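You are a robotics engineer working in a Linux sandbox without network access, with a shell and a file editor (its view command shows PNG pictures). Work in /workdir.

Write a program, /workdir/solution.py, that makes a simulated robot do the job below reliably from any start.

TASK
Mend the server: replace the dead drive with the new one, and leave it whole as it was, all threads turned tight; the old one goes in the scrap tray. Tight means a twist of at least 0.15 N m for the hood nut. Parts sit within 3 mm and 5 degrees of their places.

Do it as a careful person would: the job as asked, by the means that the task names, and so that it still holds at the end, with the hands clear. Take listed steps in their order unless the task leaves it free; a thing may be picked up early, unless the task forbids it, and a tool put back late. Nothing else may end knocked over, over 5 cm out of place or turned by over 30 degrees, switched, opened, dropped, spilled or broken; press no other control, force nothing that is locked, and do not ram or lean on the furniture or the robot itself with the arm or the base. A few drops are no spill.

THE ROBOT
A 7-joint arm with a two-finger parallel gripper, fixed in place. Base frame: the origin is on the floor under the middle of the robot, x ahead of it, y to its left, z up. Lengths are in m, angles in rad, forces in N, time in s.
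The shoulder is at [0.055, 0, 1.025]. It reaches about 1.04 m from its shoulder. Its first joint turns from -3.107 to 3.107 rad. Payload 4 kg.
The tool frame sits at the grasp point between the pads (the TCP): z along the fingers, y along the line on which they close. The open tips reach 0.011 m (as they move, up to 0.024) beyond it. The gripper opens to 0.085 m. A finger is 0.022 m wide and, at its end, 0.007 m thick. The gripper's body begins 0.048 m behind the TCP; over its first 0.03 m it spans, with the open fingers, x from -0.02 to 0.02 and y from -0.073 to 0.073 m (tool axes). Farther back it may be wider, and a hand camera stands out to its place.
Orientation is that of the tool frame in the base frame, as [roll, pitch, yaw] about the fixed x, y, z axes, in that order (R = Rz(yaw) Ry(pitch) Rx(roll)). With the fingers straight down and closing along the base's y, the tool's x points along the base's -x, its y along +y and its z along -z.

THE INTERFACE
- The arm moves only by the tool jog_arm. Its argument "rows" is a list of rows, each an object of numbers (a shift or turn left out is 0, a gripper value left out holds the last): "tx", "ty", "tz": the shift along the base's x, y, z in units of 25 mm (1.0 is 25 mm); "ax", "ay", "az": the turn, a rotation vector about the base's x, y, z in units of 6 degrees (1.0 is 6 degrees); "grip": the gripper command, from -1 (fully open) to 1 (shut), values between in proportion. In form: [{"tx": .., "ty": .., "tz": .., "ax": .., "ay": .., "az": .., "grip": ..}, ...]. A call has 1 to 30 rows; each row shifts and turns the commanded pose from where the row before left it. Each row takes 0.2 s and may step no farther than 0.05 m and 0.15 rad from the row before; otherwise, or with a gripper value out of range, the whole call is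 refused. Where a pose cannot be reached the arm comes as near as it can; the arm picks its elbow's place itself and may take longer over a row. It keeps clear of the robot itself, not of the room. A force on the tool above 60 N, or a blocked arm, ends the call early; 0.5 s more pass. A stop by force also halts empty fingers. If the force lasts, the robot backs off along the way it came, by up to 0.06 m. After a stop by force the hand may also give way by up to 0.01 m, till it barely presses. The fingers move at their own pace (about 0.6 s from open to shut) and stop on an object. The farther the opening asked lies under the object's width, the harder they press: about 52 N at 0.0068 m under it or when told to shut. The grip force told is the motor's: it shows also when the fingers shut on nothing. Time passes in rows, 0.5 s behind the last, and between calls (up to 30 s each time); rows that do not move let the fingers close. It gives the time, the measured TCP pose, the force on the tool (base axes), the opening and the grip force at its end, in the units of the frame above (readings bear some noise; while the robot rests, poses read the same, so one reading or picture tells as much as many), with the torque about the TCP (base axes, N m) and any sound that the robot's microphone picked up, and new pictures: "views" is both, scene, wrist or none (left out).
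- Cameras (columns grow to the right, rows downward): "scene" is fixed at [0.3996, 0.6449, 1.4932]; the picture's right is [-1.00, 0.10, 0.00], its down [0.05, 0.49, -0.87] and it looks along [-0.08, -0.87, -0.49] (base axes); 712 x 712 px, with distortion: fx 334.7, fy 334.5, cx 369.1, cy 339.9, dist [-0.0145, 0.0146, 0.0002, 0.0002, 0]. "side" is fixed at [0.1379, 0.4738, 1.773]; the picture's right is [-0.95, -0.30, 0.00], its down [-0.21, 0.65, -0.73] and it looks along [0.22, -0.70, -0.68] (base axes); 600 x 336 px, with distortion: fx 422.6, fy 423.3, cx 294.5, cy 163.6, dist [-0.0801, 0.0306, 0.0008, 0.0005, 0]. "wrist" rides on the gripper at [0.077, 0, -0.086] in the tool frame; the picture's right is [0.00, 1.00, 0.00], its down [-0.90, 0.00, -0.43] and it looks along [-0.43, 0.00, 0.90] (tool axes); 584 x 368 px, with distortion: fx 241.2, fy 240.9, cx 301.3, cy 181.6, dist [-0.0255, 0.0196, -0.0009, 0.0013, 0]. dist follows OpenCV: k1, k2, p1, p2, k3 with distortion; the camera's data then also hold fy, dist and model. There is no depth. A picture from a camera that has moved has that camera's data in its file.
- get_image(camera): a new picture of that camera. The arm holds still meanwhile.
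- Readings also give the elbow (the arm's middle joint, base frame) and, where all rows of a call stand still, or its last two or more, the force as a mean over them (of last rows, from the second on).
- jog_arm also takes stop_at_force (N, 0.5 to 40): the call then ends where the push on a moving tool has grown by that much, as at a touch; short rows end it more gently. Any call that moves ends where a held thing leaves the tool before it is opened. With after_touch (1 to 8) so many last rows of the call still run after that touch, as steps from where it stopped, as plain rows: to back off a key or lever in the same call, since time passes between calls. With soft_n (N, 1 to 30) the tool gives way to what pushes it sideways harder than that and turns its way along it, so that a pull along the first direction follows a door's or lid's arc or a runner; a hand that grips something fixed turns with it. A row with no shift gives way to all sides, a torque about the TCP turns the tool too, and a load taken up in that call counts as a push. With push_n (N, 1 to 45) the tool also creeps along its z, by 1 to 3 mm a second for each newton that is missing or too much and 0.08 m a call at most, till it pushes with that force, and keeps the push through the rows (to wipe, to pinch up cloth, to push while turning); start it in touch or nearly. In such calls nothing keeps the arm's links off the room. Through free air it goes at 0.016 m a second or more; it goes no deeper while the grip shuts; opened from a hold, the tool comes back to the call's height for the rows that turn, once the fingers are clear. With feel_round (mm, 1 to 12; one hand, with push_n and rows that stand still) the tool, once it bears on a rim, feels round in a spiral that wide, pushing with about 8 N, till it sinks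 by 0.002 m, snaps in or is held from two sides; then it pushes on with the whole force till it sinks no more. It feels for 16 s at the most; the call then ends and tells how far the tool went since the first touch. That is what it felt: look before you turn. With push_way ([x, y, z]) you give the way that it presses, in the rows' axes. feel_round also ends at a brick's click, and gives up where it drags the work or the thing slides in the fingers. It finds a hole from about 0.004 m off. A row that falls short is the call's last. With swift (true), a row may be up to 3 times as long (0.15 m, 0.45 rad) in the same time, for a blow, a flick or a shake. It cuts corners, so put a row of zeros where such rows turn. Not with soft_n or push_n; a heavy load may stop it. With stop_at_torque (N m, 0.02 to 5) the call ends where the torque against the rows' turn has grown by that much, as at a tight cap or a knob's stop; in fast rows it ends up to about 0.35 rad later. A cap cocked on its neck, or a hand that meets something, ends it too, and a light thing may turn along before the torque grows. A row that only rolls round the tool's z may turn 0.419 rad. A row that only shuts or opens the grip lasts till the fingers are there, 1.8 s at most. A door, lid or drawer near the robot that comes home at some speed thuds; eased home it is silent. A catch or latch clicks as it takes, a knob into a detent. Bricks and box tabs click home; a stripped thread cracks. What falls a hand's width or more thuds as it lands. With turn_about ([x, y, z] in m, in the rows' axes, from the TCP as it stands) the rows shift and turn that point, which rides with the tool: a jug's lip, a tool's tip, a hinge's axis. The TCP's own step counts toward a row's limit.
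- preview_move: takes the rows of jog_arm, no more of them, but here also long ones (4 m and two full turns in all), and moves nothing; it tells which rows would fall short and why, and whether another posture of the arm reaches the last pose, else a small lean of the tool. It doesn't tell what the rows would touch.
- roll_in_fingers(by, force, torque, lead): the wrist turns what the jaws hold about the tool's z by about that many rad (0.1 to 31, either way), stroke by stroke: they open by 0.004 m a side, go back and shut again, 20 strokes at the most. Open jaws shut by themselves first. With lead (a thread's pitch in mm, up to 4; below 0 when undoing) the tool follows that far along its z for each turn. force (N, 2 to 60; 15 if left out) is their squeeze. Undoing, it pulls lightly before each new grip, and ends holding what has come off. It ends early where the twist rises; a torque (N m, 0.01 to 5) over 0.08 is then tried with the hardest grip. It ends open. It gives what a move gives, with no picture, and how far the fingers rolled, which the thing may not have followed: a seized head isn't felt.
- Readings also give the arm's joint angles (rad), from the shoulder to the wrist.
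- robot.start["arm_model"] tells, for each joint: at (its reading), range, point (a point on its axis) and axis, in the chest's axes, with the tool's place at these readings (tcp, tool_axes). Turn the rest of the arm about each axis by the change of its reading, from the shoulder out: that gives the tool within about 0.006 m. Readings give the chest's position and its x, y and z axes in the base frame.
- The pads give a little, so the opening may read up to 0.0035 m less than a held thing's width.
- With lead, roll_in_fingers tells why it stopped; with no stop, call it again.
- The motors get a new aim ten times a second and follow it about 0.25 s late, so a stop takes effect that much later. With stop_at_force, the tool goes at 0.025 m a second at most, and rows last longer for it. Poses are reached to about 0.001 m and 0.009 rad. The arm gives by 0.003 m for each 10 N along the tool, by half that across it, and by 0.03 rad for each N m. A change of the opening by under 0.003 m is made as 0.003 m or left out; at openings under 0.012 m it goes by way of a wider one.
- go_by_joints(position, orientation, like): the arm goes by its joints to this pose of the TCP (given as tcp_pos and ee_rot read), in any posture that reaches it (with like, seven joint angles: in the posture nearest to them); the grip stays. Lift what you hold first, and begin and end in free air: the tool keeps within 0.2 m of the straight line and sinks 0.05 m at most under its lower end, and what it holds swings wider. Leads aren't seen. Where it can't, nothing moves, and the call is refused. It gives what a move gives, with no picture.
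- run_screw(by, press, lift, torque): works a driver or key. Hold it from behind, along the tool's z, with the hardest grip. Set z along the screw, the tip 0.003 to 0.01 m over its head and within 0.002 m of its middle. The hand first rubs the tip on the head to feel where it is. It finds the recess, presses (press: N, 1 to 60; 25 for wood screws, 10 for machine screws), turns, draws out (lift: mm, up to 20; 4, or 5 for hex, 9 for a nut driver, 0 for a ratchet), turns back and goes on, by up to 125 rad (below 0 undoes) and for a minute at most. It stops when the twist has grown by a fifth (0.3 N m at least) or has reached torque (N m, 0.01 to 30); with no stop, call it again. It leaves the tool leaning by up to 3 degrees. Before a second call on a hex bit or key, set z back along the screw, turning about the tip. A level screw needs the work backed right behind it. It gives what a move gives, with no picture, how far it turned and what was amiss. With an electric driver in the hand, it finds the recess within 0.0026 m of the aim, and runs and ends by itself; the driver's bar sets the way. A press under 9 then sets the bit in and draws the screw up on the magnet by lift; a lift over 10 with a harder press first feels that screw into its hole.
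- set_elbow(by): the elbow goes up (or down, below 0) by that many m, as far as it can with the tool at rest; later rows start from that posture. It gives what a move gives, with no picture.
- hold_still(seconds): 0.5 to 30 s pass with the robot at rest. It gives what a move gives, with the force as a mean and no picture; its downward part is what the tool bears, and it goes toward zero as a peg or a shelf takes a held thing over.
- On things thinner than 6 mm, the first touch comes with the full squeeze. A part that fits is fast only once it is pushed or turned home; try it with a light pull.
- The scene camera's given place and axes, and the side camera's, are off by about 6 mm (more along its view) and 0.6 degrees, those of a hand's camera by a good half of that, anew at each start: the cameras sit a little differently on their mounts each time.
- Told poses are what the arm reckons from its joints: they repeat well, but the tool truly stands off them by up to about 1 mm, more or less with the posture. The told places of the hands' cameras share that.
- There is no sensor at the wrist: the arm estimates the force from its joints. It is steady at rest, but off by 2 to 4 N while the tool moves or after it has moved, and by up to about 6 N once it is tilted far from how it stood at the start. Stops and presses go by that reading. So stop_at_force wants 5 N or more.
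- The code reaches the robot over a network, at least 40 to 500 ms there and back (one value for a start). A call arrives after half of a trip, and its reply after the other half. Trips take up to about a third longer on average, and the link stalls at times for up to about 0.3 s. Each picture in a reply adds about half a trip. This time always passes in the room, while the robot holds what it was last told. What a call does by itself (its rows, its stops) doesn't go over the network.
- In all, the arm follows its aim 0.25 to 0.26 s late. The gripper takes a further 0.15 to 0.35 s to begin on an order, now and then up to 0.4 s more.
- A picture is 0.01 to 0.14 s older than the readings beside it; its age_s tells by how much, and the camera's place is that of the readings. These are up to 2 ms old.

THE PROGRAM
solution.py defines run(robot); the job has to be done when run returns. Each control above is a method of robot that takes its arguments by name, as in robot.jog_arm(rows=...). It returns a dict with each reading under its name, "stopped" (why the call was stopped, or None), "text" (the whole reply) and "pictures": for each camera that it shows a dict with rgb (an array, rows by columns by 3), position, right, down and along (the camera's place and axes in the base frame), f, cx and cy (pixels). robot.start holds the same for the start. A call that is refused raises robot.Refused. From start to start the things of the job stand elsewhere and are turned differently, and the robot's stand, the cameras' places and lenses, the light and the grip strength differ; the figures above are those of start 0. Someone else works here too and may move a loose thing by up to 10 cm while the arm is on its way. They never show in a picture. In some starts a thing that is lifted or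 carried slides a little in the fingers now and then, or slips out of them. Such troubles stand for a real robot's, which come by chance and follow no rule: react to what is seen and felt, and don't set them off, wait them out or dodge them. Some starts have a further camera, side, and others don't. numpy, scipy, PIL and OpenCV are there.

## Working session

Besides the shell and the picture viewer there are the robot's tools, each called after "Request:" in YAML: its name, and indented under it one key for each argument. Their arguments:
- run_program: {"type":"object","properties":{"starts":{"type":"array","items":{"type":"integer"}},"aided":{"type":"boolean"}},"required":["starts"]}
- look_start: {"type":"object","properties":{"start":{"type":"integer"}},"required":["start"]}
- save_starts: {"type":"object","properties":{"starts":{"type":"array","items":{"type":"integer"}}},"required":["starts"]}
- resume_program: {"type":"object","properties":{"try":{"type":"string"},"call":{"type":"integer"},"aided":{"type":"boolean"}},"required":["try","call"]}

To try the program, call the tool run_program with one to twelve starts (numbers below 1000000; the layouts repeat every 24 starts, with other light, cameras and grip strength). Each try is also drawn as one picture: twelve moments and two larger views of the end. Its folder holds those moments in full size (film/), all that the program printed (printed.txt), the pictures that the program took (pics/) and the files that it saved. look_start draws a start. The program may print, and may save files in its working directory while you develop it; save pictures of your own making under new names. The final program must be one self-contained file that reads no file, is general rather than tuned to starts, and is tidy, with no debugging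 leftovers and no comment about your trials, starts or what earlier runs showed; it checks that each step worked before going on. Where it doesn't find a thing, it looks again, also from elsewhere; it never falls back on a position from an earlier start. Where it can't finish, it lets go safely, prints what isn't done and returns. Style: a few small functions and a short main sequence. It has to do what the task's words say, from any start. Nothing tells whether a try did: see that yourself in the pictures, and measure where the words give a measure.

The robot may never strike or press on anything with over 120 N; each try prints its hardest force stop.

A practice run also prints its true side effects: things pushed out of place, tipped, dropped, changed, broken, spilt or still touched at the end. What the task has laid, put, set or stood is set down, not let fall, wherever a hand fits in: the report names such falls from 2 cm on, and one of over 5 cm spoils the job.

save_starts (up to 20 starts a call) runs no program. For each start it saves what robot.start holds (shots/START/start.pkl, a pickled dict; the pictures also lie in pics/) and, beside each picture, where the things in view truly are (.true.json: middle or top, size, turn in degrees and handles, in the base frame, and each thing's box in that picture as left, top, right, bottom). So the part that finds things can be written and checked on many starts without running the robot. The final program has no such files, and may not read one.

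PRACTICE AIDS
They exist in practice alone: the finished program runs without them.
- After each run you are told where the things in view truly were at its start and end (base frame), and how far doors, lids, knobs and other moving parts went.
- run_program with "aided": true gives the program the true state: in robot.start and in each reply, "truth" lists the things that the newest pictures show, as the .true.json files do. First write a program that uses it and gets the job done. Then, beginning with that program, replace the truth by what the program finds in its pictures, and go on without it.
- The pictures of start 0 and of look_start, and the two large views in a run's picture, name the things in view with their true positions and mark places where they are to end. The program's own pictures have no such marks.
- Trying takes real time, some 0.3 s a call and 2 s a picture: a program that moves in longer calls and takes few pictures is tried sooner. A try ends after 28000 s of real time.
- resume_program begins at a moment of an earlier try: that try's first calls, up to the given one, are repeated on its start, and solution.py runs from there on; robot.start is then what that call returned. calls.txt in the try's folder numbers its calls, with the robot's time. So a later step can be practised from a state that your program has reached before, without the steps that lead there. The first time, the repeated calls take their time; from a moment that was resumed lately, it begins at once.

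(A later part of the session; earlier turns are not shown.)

View /workdir/pics/a.jpg

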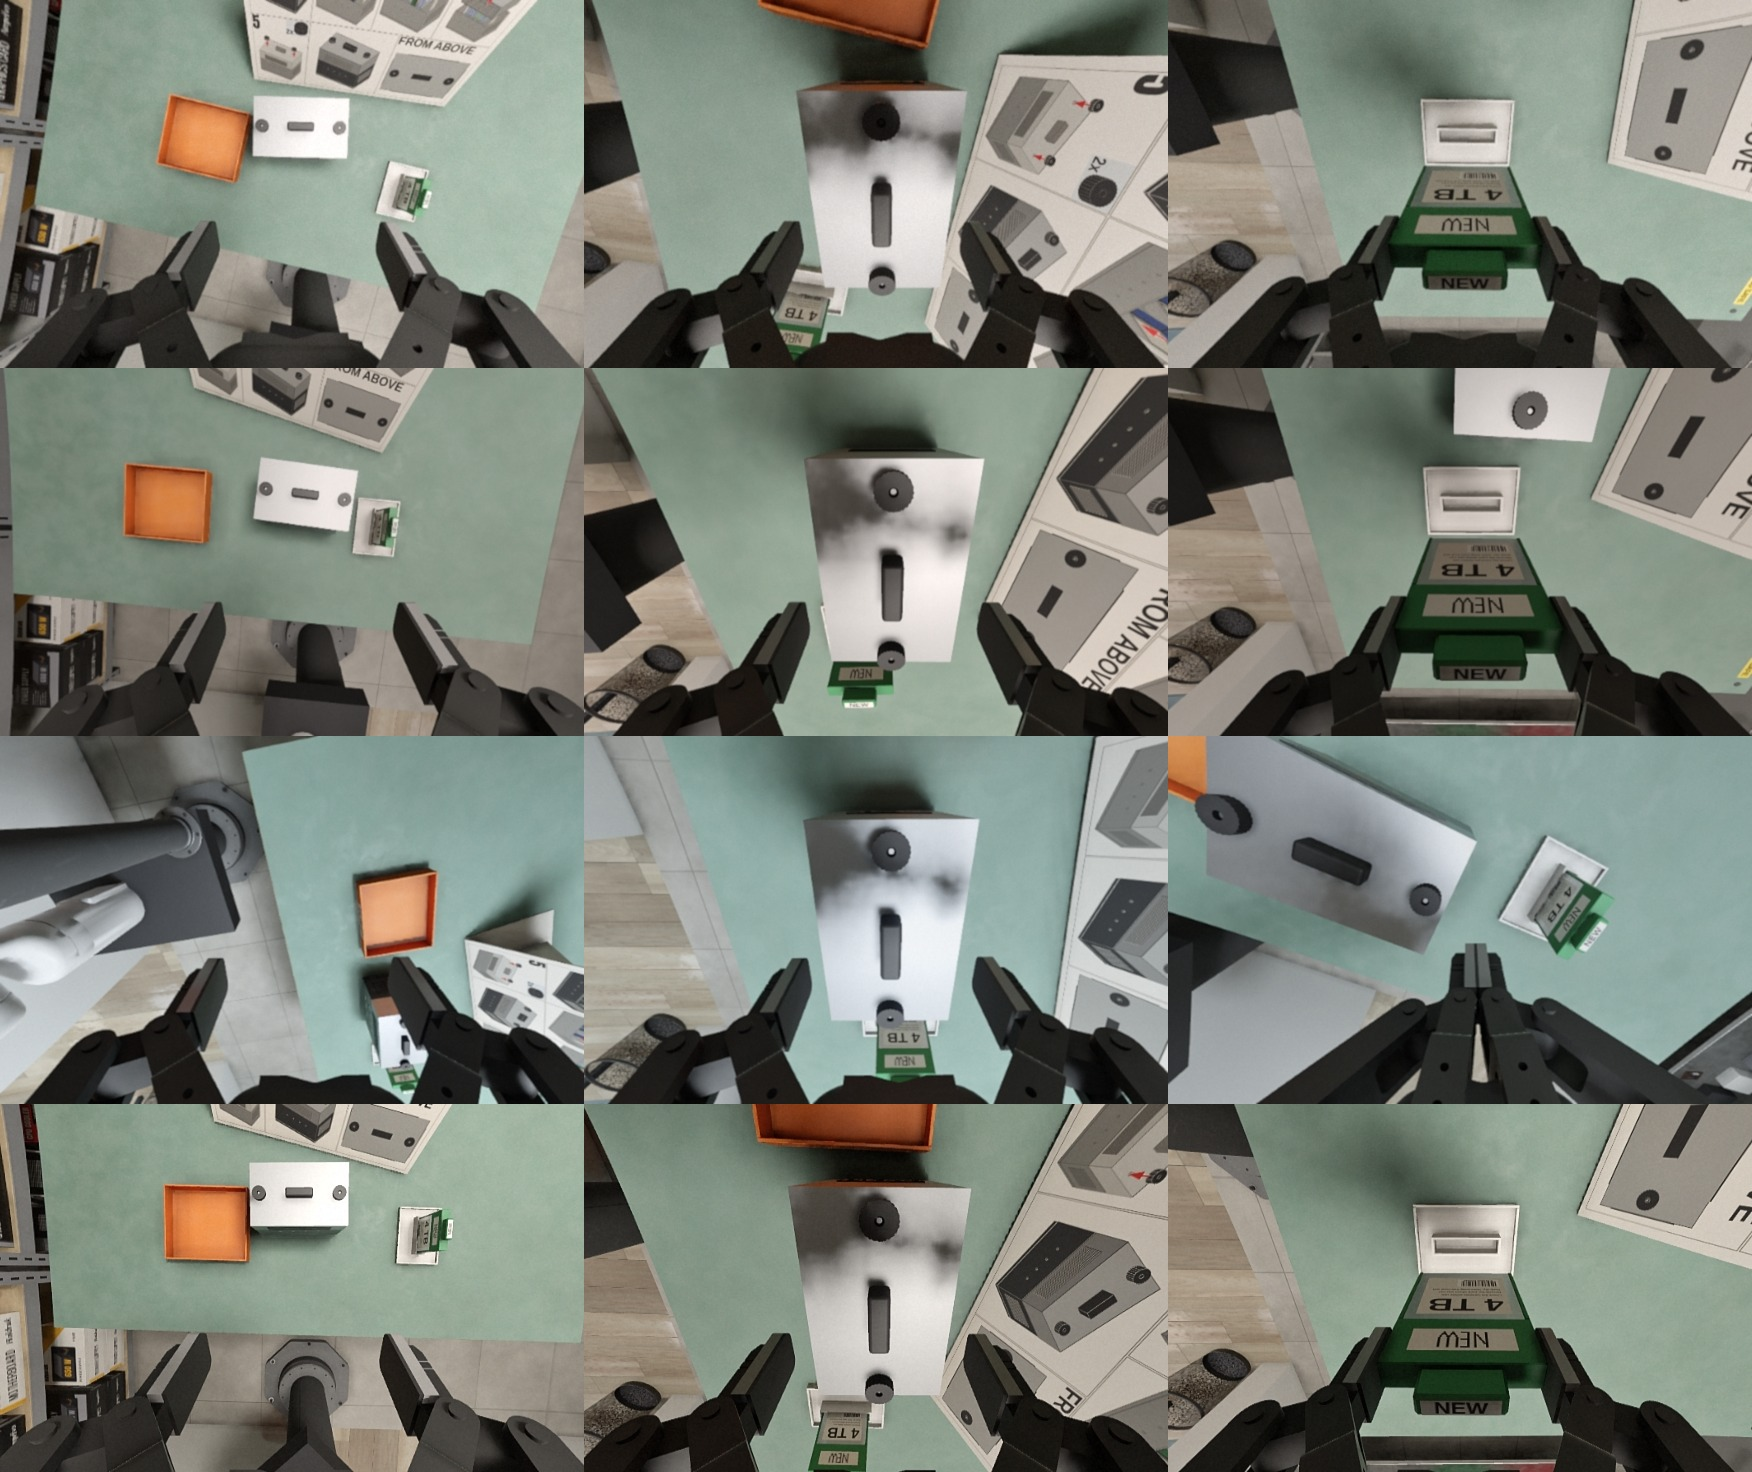

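```bash
cd /workdir && cat > dev/geo.py <<'E'
import cv2
import numpy as np
from scipy import ndimage
from scipy.optimize import minimize
from scipy.spatial.transform import Rotation

# ---------------------------------------------------------------- geometry


def frame(xyz=(0, 0, 0), turn=(0, 0, 0)):
    """A 4x4 pose from a place and a rotation vector."""
    pose = np.eye(4)
    pose[:3, :3] = Rotation.from_rotvec(turn).as_matrix()
    pose[:3, 3] = xyz
    return pose


def level(xyz, yaw):
    return frame(xyz, (0, 0, yaw))


def shifted(pose, x=0.0, y=0.0, z=0.0):
    """The pose moved along the base's axes."""
    return frame((x, y, z)) @ pose


def apply(pose, points):
    return np.asarray(points, float) @ pose[:3, :3].T + pose[:3, 3]


def yaw_of(pose):
    return np.arctan2(pose[1, 0], pose[0, 0])


def turn_of(matrix):
    return Rotation.from_matrix(matrix[:3, :3]).as_rotvec()


def tilt_of(pose):
    return np.arccos(np.clip(pose[2, 2], -1, 1))


def wrap(angle, period=2 * np.pi):
    return (angle + period / 2) % period - period / 2


def apart(a, b):
    """The level distance between two poses."""
    return np.linalg.norm(a[:2, 3] - b[:2, 3])


def box(half_x, half_y, low, high):
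    return np.array([(x, y, z) for x in (-half_x, half_x) for y in (-half_y, half_y) for z in (low, high)])


def edge(a, b, step=0.003):
    """Points along a straight edge, each with the edge's direction."""
    a, b = np.array(a, float), np.array(b, float)
    length = np.linalg.norm(b - a)
    count = max(3, int(length / step))
    shares = np.linspace(0.1, 0.9, count)[:, None]
    return np.hstack([a + shares * (b - a), np.tile((b - a) / length, (count, 1))])


def rectangle(half_x, half_y, z, x=0.0, step=0.003):
    corners = [(x + i * half_x, j * half_y, z) for i, j in ((-1, -1), (1, -1), (1, 1), (-1, 1))]
    return np.vstack([edge(corners[i - 1], corners[i], step) for i in range(4)])


def circle(radius, z, x=0.0, count=32):
    angles = np.linspace(0, 2 * np.pi, count, endpoint=False)
    cos, sin = np.cos(angles), np.sin(angles)
    return np.column_stack([x + radius * cos, radius * sin, np.full(count, z), -sin, cos, 0 * cos])


def tip_reach(gap):
    """How far the finger tips stand beyond the TCP at this opening."""
    return 0.024 - 0.057 * (1 - np.sqrt(1 - (gap / 0.114 - 0.1) ** 2))

E
cat > dev/view.py <<'E'

# ---------------------------------------------------------------- pictures


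class View:
    """One picture with its camera. `mount` corrects the camera's told pose, in the camera's axes."""

    def __init__(self, picture, mount=np.eye(4), tool=None, gap=None):
        self.rgb = picture["rgb"].astype(np.float32)
        self.told = np.eye(4)
        self.told[:3] = np.column_stack([picture[key] for key in ("right", "down", "along", "position")])
        self.mount, self.tool = mount, tool
        self.lens = np.array([[picture["f"], 0, picture["cx"]],
                              [0, picture.get("fy", picture["f"]), picture["cy"]], [0, 0, 1]])
        self.dist = np.array(picture.get("dist", np.zeros(5)), float)
        self.smooth = cv2.GaussianBlur(self.rgb, (0, 0), 0.8)
        log = np.log(self.smooth + 8)
        self.tint = np.dstack([log[..., 1] - log[..., 0], log[..., 1] - log[..., 2]])
        self.clear = np.ones(self.rgb.shape[:2], np.uint8)
        if tool is not None:
            for part in hand_parts(gap):
                cv2.fillConvexPoly(self.clear, self.outline(apply(tool, part)).round().astype(np.int32), 0)

    @property
    def camera(self):
        return self.told @ self.mount

    def project(self, points, mount=None):
        camera = self.camera if mount is None else self.told @ mount
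        local = (np.asarray(points) - camera[:3, 3]) @ camera[:3, :3]
        x, y = np.clip(local[..., :2] / np.maximum(local[..., 2:], 1e-3), -3, 3).T
        k1, k2, p1, p2 = self.dist[:4]
        square = np.minimum(x * x + y * y, 3.0)
        scale = 1 + k1 * square + k2 * square ** 2
        u = x * scale + 2 * p1 * x * y + p2 * (square + 2 * x * x)
        v = y * scale + 2 * p2 * x * y + p1 * (square + 2 * y * y)
        return np.stack([u.T, v.T], -1) * self.lens[[0, 1], [0, 1]] + self.lens[:2, 2]

    def outline(self, points):
        return cv2.convexHull(self.project(points).astype(np.float32))[:, 0]

    def on_plane(self, pixels, z):
        """Where the pixels' rays meet the level plane at height z."""
        flat = cv2.undistortPoints(np.asarray(pixels, float).reshape(-1, 1, 2), self.lens, self.dist)[:, 0]
        rays = np.column_stack([flat, np.ones(len(flat))]) @ self.camera[:3, :3].T
        eye = self.camera[:3, 3]
        return eye + rays * ((z - eye[2]) / np.minimum(rays[:, 2:], -1e-3))

    def sample(self, image, pixels, order=cv2.INTER_LINEAR):
        """The image's values at an array of pixels; zero outside the picture."""
        grid = pixels.reshape(-1, pixels.shape[-2], 2).astype(np.float32)
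        values = cv2.remap(image, grid, None, order, borderMode=cv2.BORDER_CONSTANT)
        return values.reshape(pixels.shape[:-1] + image.shape[2:])

    def sees(self, pixels):
        return self.sample(self.clear, pixels, cv2.INTER_NEAREST) > 0


def hand_parts(gap):
    """Convex pieces of the gripper, in the tool frame."""
    tip, parts = tip_reach(gap), [box(0.021, 0.04, -0.06, -0.045)]
    for side in (-1, 1):
        pad = box(0.0125, 0.007, tip - 0.04, tip + 0.002) + (0, side * (gap / 2 + 0.0055), 0)
        joint = box(0.019, 0.016, tip - 0.045, tip - 0.03) + (0, side * (gap / 2 + 0.014), 0)
        knuckle = box(0.021, 0.034, -0.07, -0.055) + (0, side * (0.04 + gap / 8), 0)
        parts += [pad, np.vstack([joint, knuckle])]
    return parts


def find_edges(view, model, pose, reach):
    """For the model's points: the picture's edge within `reach` pixels, its normal, and its weight."""
    points = apply(pose, model[:, :3])
    pixels = view.project(points)
    along = view.project(points + 1e-4 * model[:, 3:] @ pose[:3, :3].T) - pixels
    normal = along[:, ::-1] * (1, -1) / (np.linalg.norm(along, axis=1, keepdims=True) + 1e-12)
    steps = np.arange(-reach - 1, reach + 1.01, 0.5)
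    line = pixels[:, None] + steps[:, None] * normal[:, None]
    colours = view.sample(view.smooth, line, cv2.INTER_CUBIC)
    slope = np.linalg.norm(colours[:, 2:] - colours[:, :-2], axis=2)
    before, here, after = slope[:, :-2], slope[:, 1:-1], slope[:, 2:]
    peaks = (here >= before) & (here > after) & (here > 4)
    merit = peaks * np.sqrt(here) * np.exp(-(steps[2:-2] / reach) ** 2)
    at = np.arange(len(model)), merit.argmax(axis=1)
    offset = steps[2:-2][at[1]] + 0.25 * (before - after)[at] / np.minimum((before - 2 * here + after)[at], -1e-6)
    visible = view.sees(line[:, [0, len(steps) // 2, -1]]).all(axis=1)
    weight = visible * peaks[at] * np.minimum(here[at] / 15, 1)
    return pixels + (offset * peaks[at])[:, None] * normal, normal, weight, visible


def fit_edges(views, model, pose, spread, reaches=(8, 5, 3, 2, 2), mount_spread=None):
    """Lay the model's edges on those in the pictures.

    `spread` tells how far the pose may give, as three shifts and three turns in its own axes. With
    `mount_spread` the camera's mount is fitted too. Gives the pose and the share of edges that agree.
    """
    start, mount = pose, views[0].mount
    scale = np.concatenate([spread, np.zeros(6) if mount_spread is None else mount_spread])
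    free, values = np.flatnonzero(scale), np.zeros(12)

    def poses(values):
        change = values * scale
        return start @ frame(change[:3], change[3:6]), mount @ frame(change[6:9], change[9:])

    def misses(values):
        pose, mount = poses(values)
        points = apply(pose, model[:, :3])
        return np.concatenate([((view.project(points, mount) - target) * normal).sum(axis=1)
                               for view, (target, normal, _, _) in zip(views, found)])

    for reach in reaches:
        found = [find_edges(view, model, pose, reach) for view in views]
        strength = np.concatenate([each[2] for each in found])
        miss = misses(values)
        slopes = np.column_stack([(misses(values + 0.01 * np.eye(12)[i]) - miss) / 0.01 for i in free])
        step = np.zeros(len(free))
        for width in (1.0, 0.6, 0.4, 0.3, 0.25, 0.25):
            weight = strength / (1 + ((miss + slopes @ step) / (width * reach)) ** 2) ** 2
            step = -np.linalg.solve(slopes.T @ (weight[:, None] * slopes) + np.eye(len(free)),
                                    slopes.T @ (weight * miss) + values[free])
        values[free] += step
        pose, fitted = poses(values)
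        for view in views:
            view.mount = fitted
    visible = np.concatenate([each[3] for each in found])
    agreeing = (np.abs(misses(values)) < 1.0) & (strength > 0)
    return pose, agreeing.sum() / max(visible.sum(), 0.5 * len(visible))

E
cat > dev/util.py <<'E'
import pickle,sys
exec(open('/workdir/dev/geo.py').read()); exec(open('/workdir/dev/view.py').read())
def toolof(e):
    T=np.eye(4); T[:3,:3]=Rotation.from_euler('xyz',e['ee_rot']).as_matrix(); T[:3,3]=e['tcp_pos']; return T
def load(s):
    D=pickle.load(open(f'/workdir/data/a_{s}.pkl','rb'))
    V={e['tag']:View(e['pic'],tool=toolof(e),gap=e['gap']) for e in D['log']}
    T={}
    for e in D['log'][::-1]:
        for t in e['truth']:
            if 'centre' in t: T[t['name']]=level(t['centre'][:2]+[t['foot_top_z'][0]],np.radians(t['yaw']))
    return D,V,T
def draw(v,model=None,pose=None,sc=2,mask=True,crop=None):
    im=cv2.resize(v.rgb[:,:,::-1].astype(np.uint8),None,fx=sc,fy=sc,interpolation=cv2.INTER_CUBIC)
    if mask:
        c,_=cv2.findContours(cv2.resize(1-v.clear,None,fx=sc,fy=sc,interpolation=cv2.INTER_NEAREST),0,1); cv2.drawContours(im,c,-1,(0,255,255),1)
    if model is not None:
        P=v.project(apply(pose,model[:,:3]))
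        for p in (P+0.5)*sc-0.5: cv2.circle(im,tuple(np.round(p*16).astype(int)),14,(255,0,255),-1,cv2.LINE_AA,4)
    if crop: im=im[crop[1]*sc:crop[3]*sc,crop[0]*sc:crop[2]*sc]
    return im
def grid(T,cols,out='/workdir/pics/a.jpg'):
    h=max(t.shape[0] for t in T); w=max(t.shape[1] for t in T)
    T=[np.pad(t,((0,h-t.shape[0]),(0,w-t.shape[1]),(0,0))) for t in T]
    while len(T)%cols: T.append(T[0]*0)
    cv2.imwrite(out,np.vstack([np.hstack(T[i:i+cols]) for i in range(0,len(T),cols)]),[1,92])
np.set_printoptions(suppress=True,linewidth=170)
E
cat > dev/t1.py <<'E'
exec(open('/workdir/dev/util.py').read())
H=0.049
M=np.vstack([rectangle(0.08,0.05,H),circle(0.0108,H+0.013,0.064),circle(0.0108,H+0.013,-0.064)])
ims=[]
for s in (1,4,6,8,11,13,14,17,19,21):
    D,V,T=load(s)
    vs=[V[f'c{i}'] for i in range(6)]
    P=T['server hood'].copy()
    for v in vs[:1]: P,q=fit_edges([v],M,P,[0.01,0.01,0,0,0,0.05])
    P,q=fit_edges(vs,M,P,[0.01,0.01,0,0,0,0.05],reaches=(12,8,5,3,2,2,2),mount_spread=[0.004]*3+[0.008]*3)
    m=vs[0].mount
    per=[]
    for v in vs:
        Pi,qi=fit_edges([v],M,P,[0.01,0.01,0.01,0,0,0.05],reaches=(3,2,2)); per.append((Pi[:3,3]-P[:3,3])*1000)
    print(s,round(q,2),'err',np.round((P[:3,3]-T['server hood'][:3,3])*1000,1),np.round(np.degrees(wrap(yaw_of(P)-yaw_of(T['server hood']))),1),'mount',np.round(m[:3,3]*1000,1),np.round(turn_of(m)*1000,1),'per-view sd',np.round(np.std(per,0),2),'z',np.round(np.array(per)[:,2],1))
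    if s in(4,21):
        for t in ('c4','nut'):
            V[t].mount=m; ims.append(draw(V[t],M,P,2,crop=(60,40,530,368)))
grid(ims,2)
E
python3 dev/t1.py
```

```text
1 0.93 err [-0.  -0.1  0. ] -0.1 mount [ 2.7  2.1 -2.4] [ 5.8  4.2 -7.5] per-view sd [0.14 0.15 0.17] z [ 0.4 -0.1 -0.  -0.  -0.   0.3]
4 0.93 err [-0.4 -0.5  0. ] 0.3 mount [ 0.9 -0.7 -7.5] [ 3.1  8.2 -9.2] per-view sd [0.15 0.19 0.47] z [ 0.5 -0.2 -0.3 -0.2  0.4  1. ]
6 0.92 err [ 0.2 -0.1  0. ] -0.0 mount [-1.8 -1.9 -2.6] [-12.4  -1.8   2.5] per-view sd [0.16 0.1  0.23] z [ 0.3  0.4 -0.2 -0.  -0.1  0.3]
8 0.93 err [-0.   0.2  0. ] 0.4 mount [ 6.  -0.8  2.2] [-8.5  4.2 -1.3] per-view sd [0.15 0.12 0.26] z [-0.2 -0.1 -0.2 -0.1  0.2  0.5]
11 0.91 err [0.1 0.5 0. ] -0.1 mount [-3.7 -5.7  1.3] [-2.  -1.6 -2.5] per-view sd [0.09 0.07 0.23] z [ 0.4  0.2  0.  -0.2 -0.1  0.5]
13 0.94 err [ 0.3 -0.4  0. ] 0.8 mount [-1.9  1.4  2.3] [-7.5  6.3 -3.8] per-view sd [0.13 0.09 0.41] z [ 0.8  0.2 -0.1 -0.3  0.2  0.7]
14 0.93 err [-1.3 -0.2  0. ] -0.5 mount [-3.2 -0.6 -4.5] [-4.6  0.8 17.7] per-view sd [0.07 0.21 0.18] z [ 0.4  0.3 -0.  -0.1  0.1  0.2]
17 0.94 err [-0.1  0.6  0. ] 0.4 mount [-3.2 -4.4 -5.5] [ 2.8  5.5 12.2] per-view sd [0.13 0.2  0.22] z [ 0.1  0.2 -0.1 -0.1  0.1  0.6]
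19 0.92 err [-0.5  0.4  0. ] 0.0 mount [-0.7  2.6 -0.7] [ 1.2 -1.6 -4.9] per-view sd [0.31 0.11 0.22] z [ 0.1  0.3  0.1 -0.1 -0.2 -0.3]
21 0.94 err [-0.2  0.6  0. ] 0.0 mount [ 2.  -2.6  2.1] [ 2.6  8.3 -5.6] per-view sd [0.05 0.06 0.2 ] z [ 0.4  0.2  0.1  0.1 -0.2 -0.1]
```

View /workdir/pics/a.jpg

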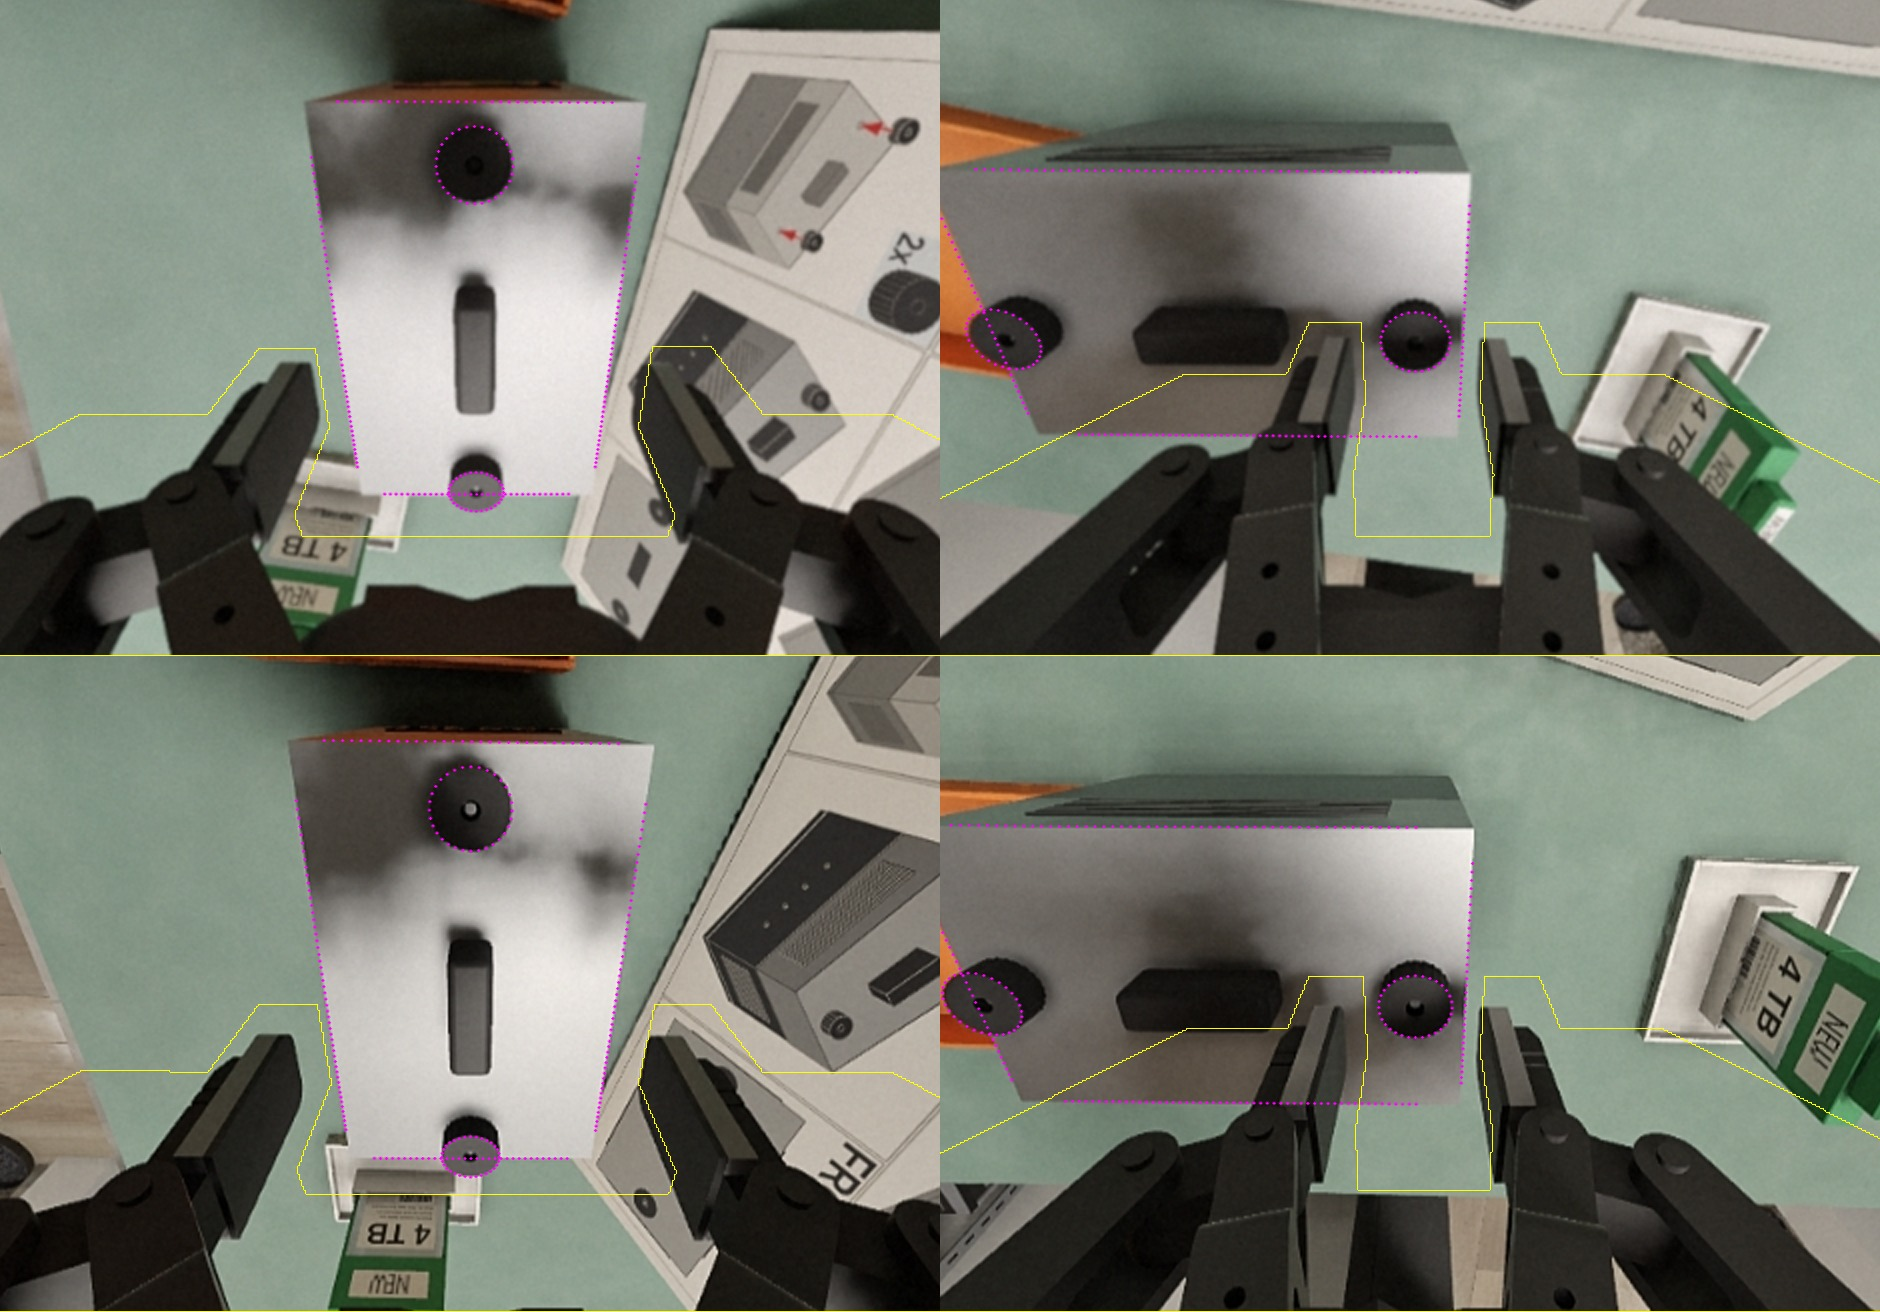

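```bash
cd /workdir && python3 - <<'E'
s=open('dev/view.py').read()
a=s.index("def hand_parts"); b=s.index("def find_edges")
s=s[:a]+'''def hand_parts(gap):
    """Convex pieces of the gripper, in the tool frame."""
    tip, parts = tip_reach(gap), [box(0.017, 0.04, -0.06, -0.047)]
    for side in (-1, 1):
        pad = box(0.0125, 0.006, tip - 0.04, tip + 0.001) + (0, side * (gap / 2 + 0.005), 0)
        joint = box(0.015, 0.016, tip - 0.05, tip - 0.037) + (0, side * (gap / 2 + 0.015), 0)
        knuckle = box(0.015, 0.03, -0.08, -0.06) + (0, side * (0.035 + gap / 8), 0)
        parts += [pad, np.vstack([joint, knuckle])]
    return parts


'''+s[b:]
open('dev/view.py','w').write(s)
E
cat >> dev/util.py <<'E'
import json,glob
def camtool():
    e=pickle.load(open('/workdir/data/a_4.pkl','rb'))['log']
    M=[np.linalg.inv(toolof(x))@View(x['pic']).told for x in e]
    return np.mean(M,0)
CT=camtool()
def fromfile(f,gap=0.085,mount=np.eye(4)):
    j=json.load(open(f.replace('.png','.json'))); j['rgb']=cv2.imread(f)[:,:,::-1]
    v=View(j); return View(j,mount,v.told@np.linalg.inv(CT),gap)
def rect(v,pose,xs,ys,res=0.00025,axes=(0,1),w=0.0):
    X,Y=np.meshgrid(np.arange(xs[0],xs[1],res),np.arange(ys[1],ys[0],-res))
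    P=np.full(X.shape+(3,),w); P[...,axes[0]]=X; P[...,axes[1]]=Y
    im=v.sample(v.rgb,v.project(apply(pose,P)),cv2.INTER_CUBIC)
    im=np.clip(255*(np.clip(im,0,255)/255)**0.7,0,255)[:,:,::-1].astype(np.uint8).copy()
    for x in np.arange(np.ceil(xs[0]*100),xs[1]*100):
        u=int(round((x/100-xs[0])/res)); im[::4,min(u,im.shape[1]-1)]=(0,255,255); cv2.putText(im,str(int(x*10)),(u+1,10),0,0.35,(0,255,255))
    for y in np.arange(np.ceil(ys[0]*100),ys[1]*100):
        u=int(round((ys[1]-y/100)/res)); im[min(u,im.shape[0]-1),::4]=(0,255,255); cv2.putText(im,str(int(y*10)),(0,u-1),0,0.35,(0,255,255))
    return im
E
cat > dev/t2.py <<'E'
exec(open('/workdir/dev/util.py').read())
F=sorted(glob.glob('data/r009/*wrist.png'))
C=level((0.441,-0.4728,0.74),np.radians(-144))
for f in F:
    v=fromfile(f); t=np.linalg.inv(C)@v.tool
    print(f[-13:-10],np.round(t[:3,3]*1000).astype(int).tolist(),round(np.degrees(yaw_of(t))),end='; ')
E
python3 dev/t2.py
```

```text
121 [11, 0, 107] 180; 122 [11, 0, 107] 180; 123 [11, 0, 107] 180; 124 [11, 0, 107] 180; 125 [11, 0, 106] 180; 126 [11, 0, 106] 180; 127 [11, 0, 106] 180; 128 [12, 0, 105] 180; 132 [12, 0, 210] 180; 136 [400, -30, 120] -180; 142 [-1, -1, 240] -180; 144 [0, 1, 180] -180; 146 [0, 1, 157] 180; 149 [0, 0, 210] -180; 152 [129, -80, 60] 90; 155 [130, -81, 25] 90; 157 [129, -80, 189] 90; 160 [65, -1, 172] 90; 163 [65, 0, 162] 90; 166 [65, 0, 163] -58; 169 [65, 0, 163] -26; 172 [65, 0, 163] 7; 174 [65, -1, 163] -97; 
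```

```bash
cd /workdir && cat > dev/t2.py <<'E'
exec(open('/workdir/dev/util.py').read())
f=lambda n,g,m=np.eye(4):fromfile(f'data/r009/{n}_wrist.png',g,m)
H=0.049
M=rectangle(0.08,0.05,H)
vs=[f(149,0.036),f(160,0.022),f(166,0.032),f(169,0.032),f(172,0.032),f(174,0.032)]
P=level((0.4425,-0.473,0.823),np.radians(-144))
P,q=fit_edges(vs,M,P,[0.01,0.01,0,0,0,0.05],reaches=(16,12,8,5,3,2,2,2),mount_spread=[0.004]*3+[0.008]*3)
m=vs[0].mount; print(P[:3,3],q,m[:3,3],turn_of(m)); np.save('data/m0.npy',m)
C=level((0.441,-0.4728,0.74),np.radians(-144))
v=f(132,0.085,m)
a=rect(v,C,(-0.085,0.085),(-0.055,0.055),w=0.127)
b=rect(v,C,(-0.085,0.085),(-0.055,0.055),w=0.083)
c=rect(f(149,0.036,m),P,(-0.085,0.085),(-0.055,0.055),w=0.067)
d=rect(f(142,0.014,m),shifted(P,z=0.0825),(-0.085,0.085),(-0.055,0.055),w=0.049)
D,V,T=load(21)
Mh=np.vstack([rectangle(0.08,0.05,H),circle(0.0108,H+0.013,0.064),circle(0.0108,H+0.013,-0.064)])
vs=[V[f'c{i}'] for i in range(6)]
fit_edges(vs,Mh,T['server hood'],[0.01,0.01,0,0,0,0.05],reaches=(12,8,5,3,2,2,2),mount_spread=[0.004]*3+[0.008]*3)
for v in V.values(): v.mount=vs[0].mount
N=level((0.353,-0.636,0.744),np.radians(-135))
e=np.hstack([rect(V['d1'],N,(-0.02,0.02),(-0.05,0.05),w=0.115),rect(V['d1'],N,(-0.02,0.02),(-0.05,0.05),w=0.1)])
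g=rect(V['d2'],N,(-0.045,0.045),(-0.005,0.12),axes=(1,2),w=-0.0075)
grid([a,b,c,d,e,g],2)
grid([draw(f(155,0.022,m),sc=3,crop=(200,150,400,368)),draw(f(160,0.022,m),sc=3,crop=(200,150,400,368)),draw(f(152,0.036,m),sc=3,crop=(200,100,400,318))],3,'pics/b.jpg')
E
python3 dev/t2.py
```

```text
[ 0.44197849 -0.47357204  0.823     ] 0.9393939393939394 [-0.00088918 -0.00015329 -0.00175261] [-0.00367583 -0.00110961  0.00124502]
```

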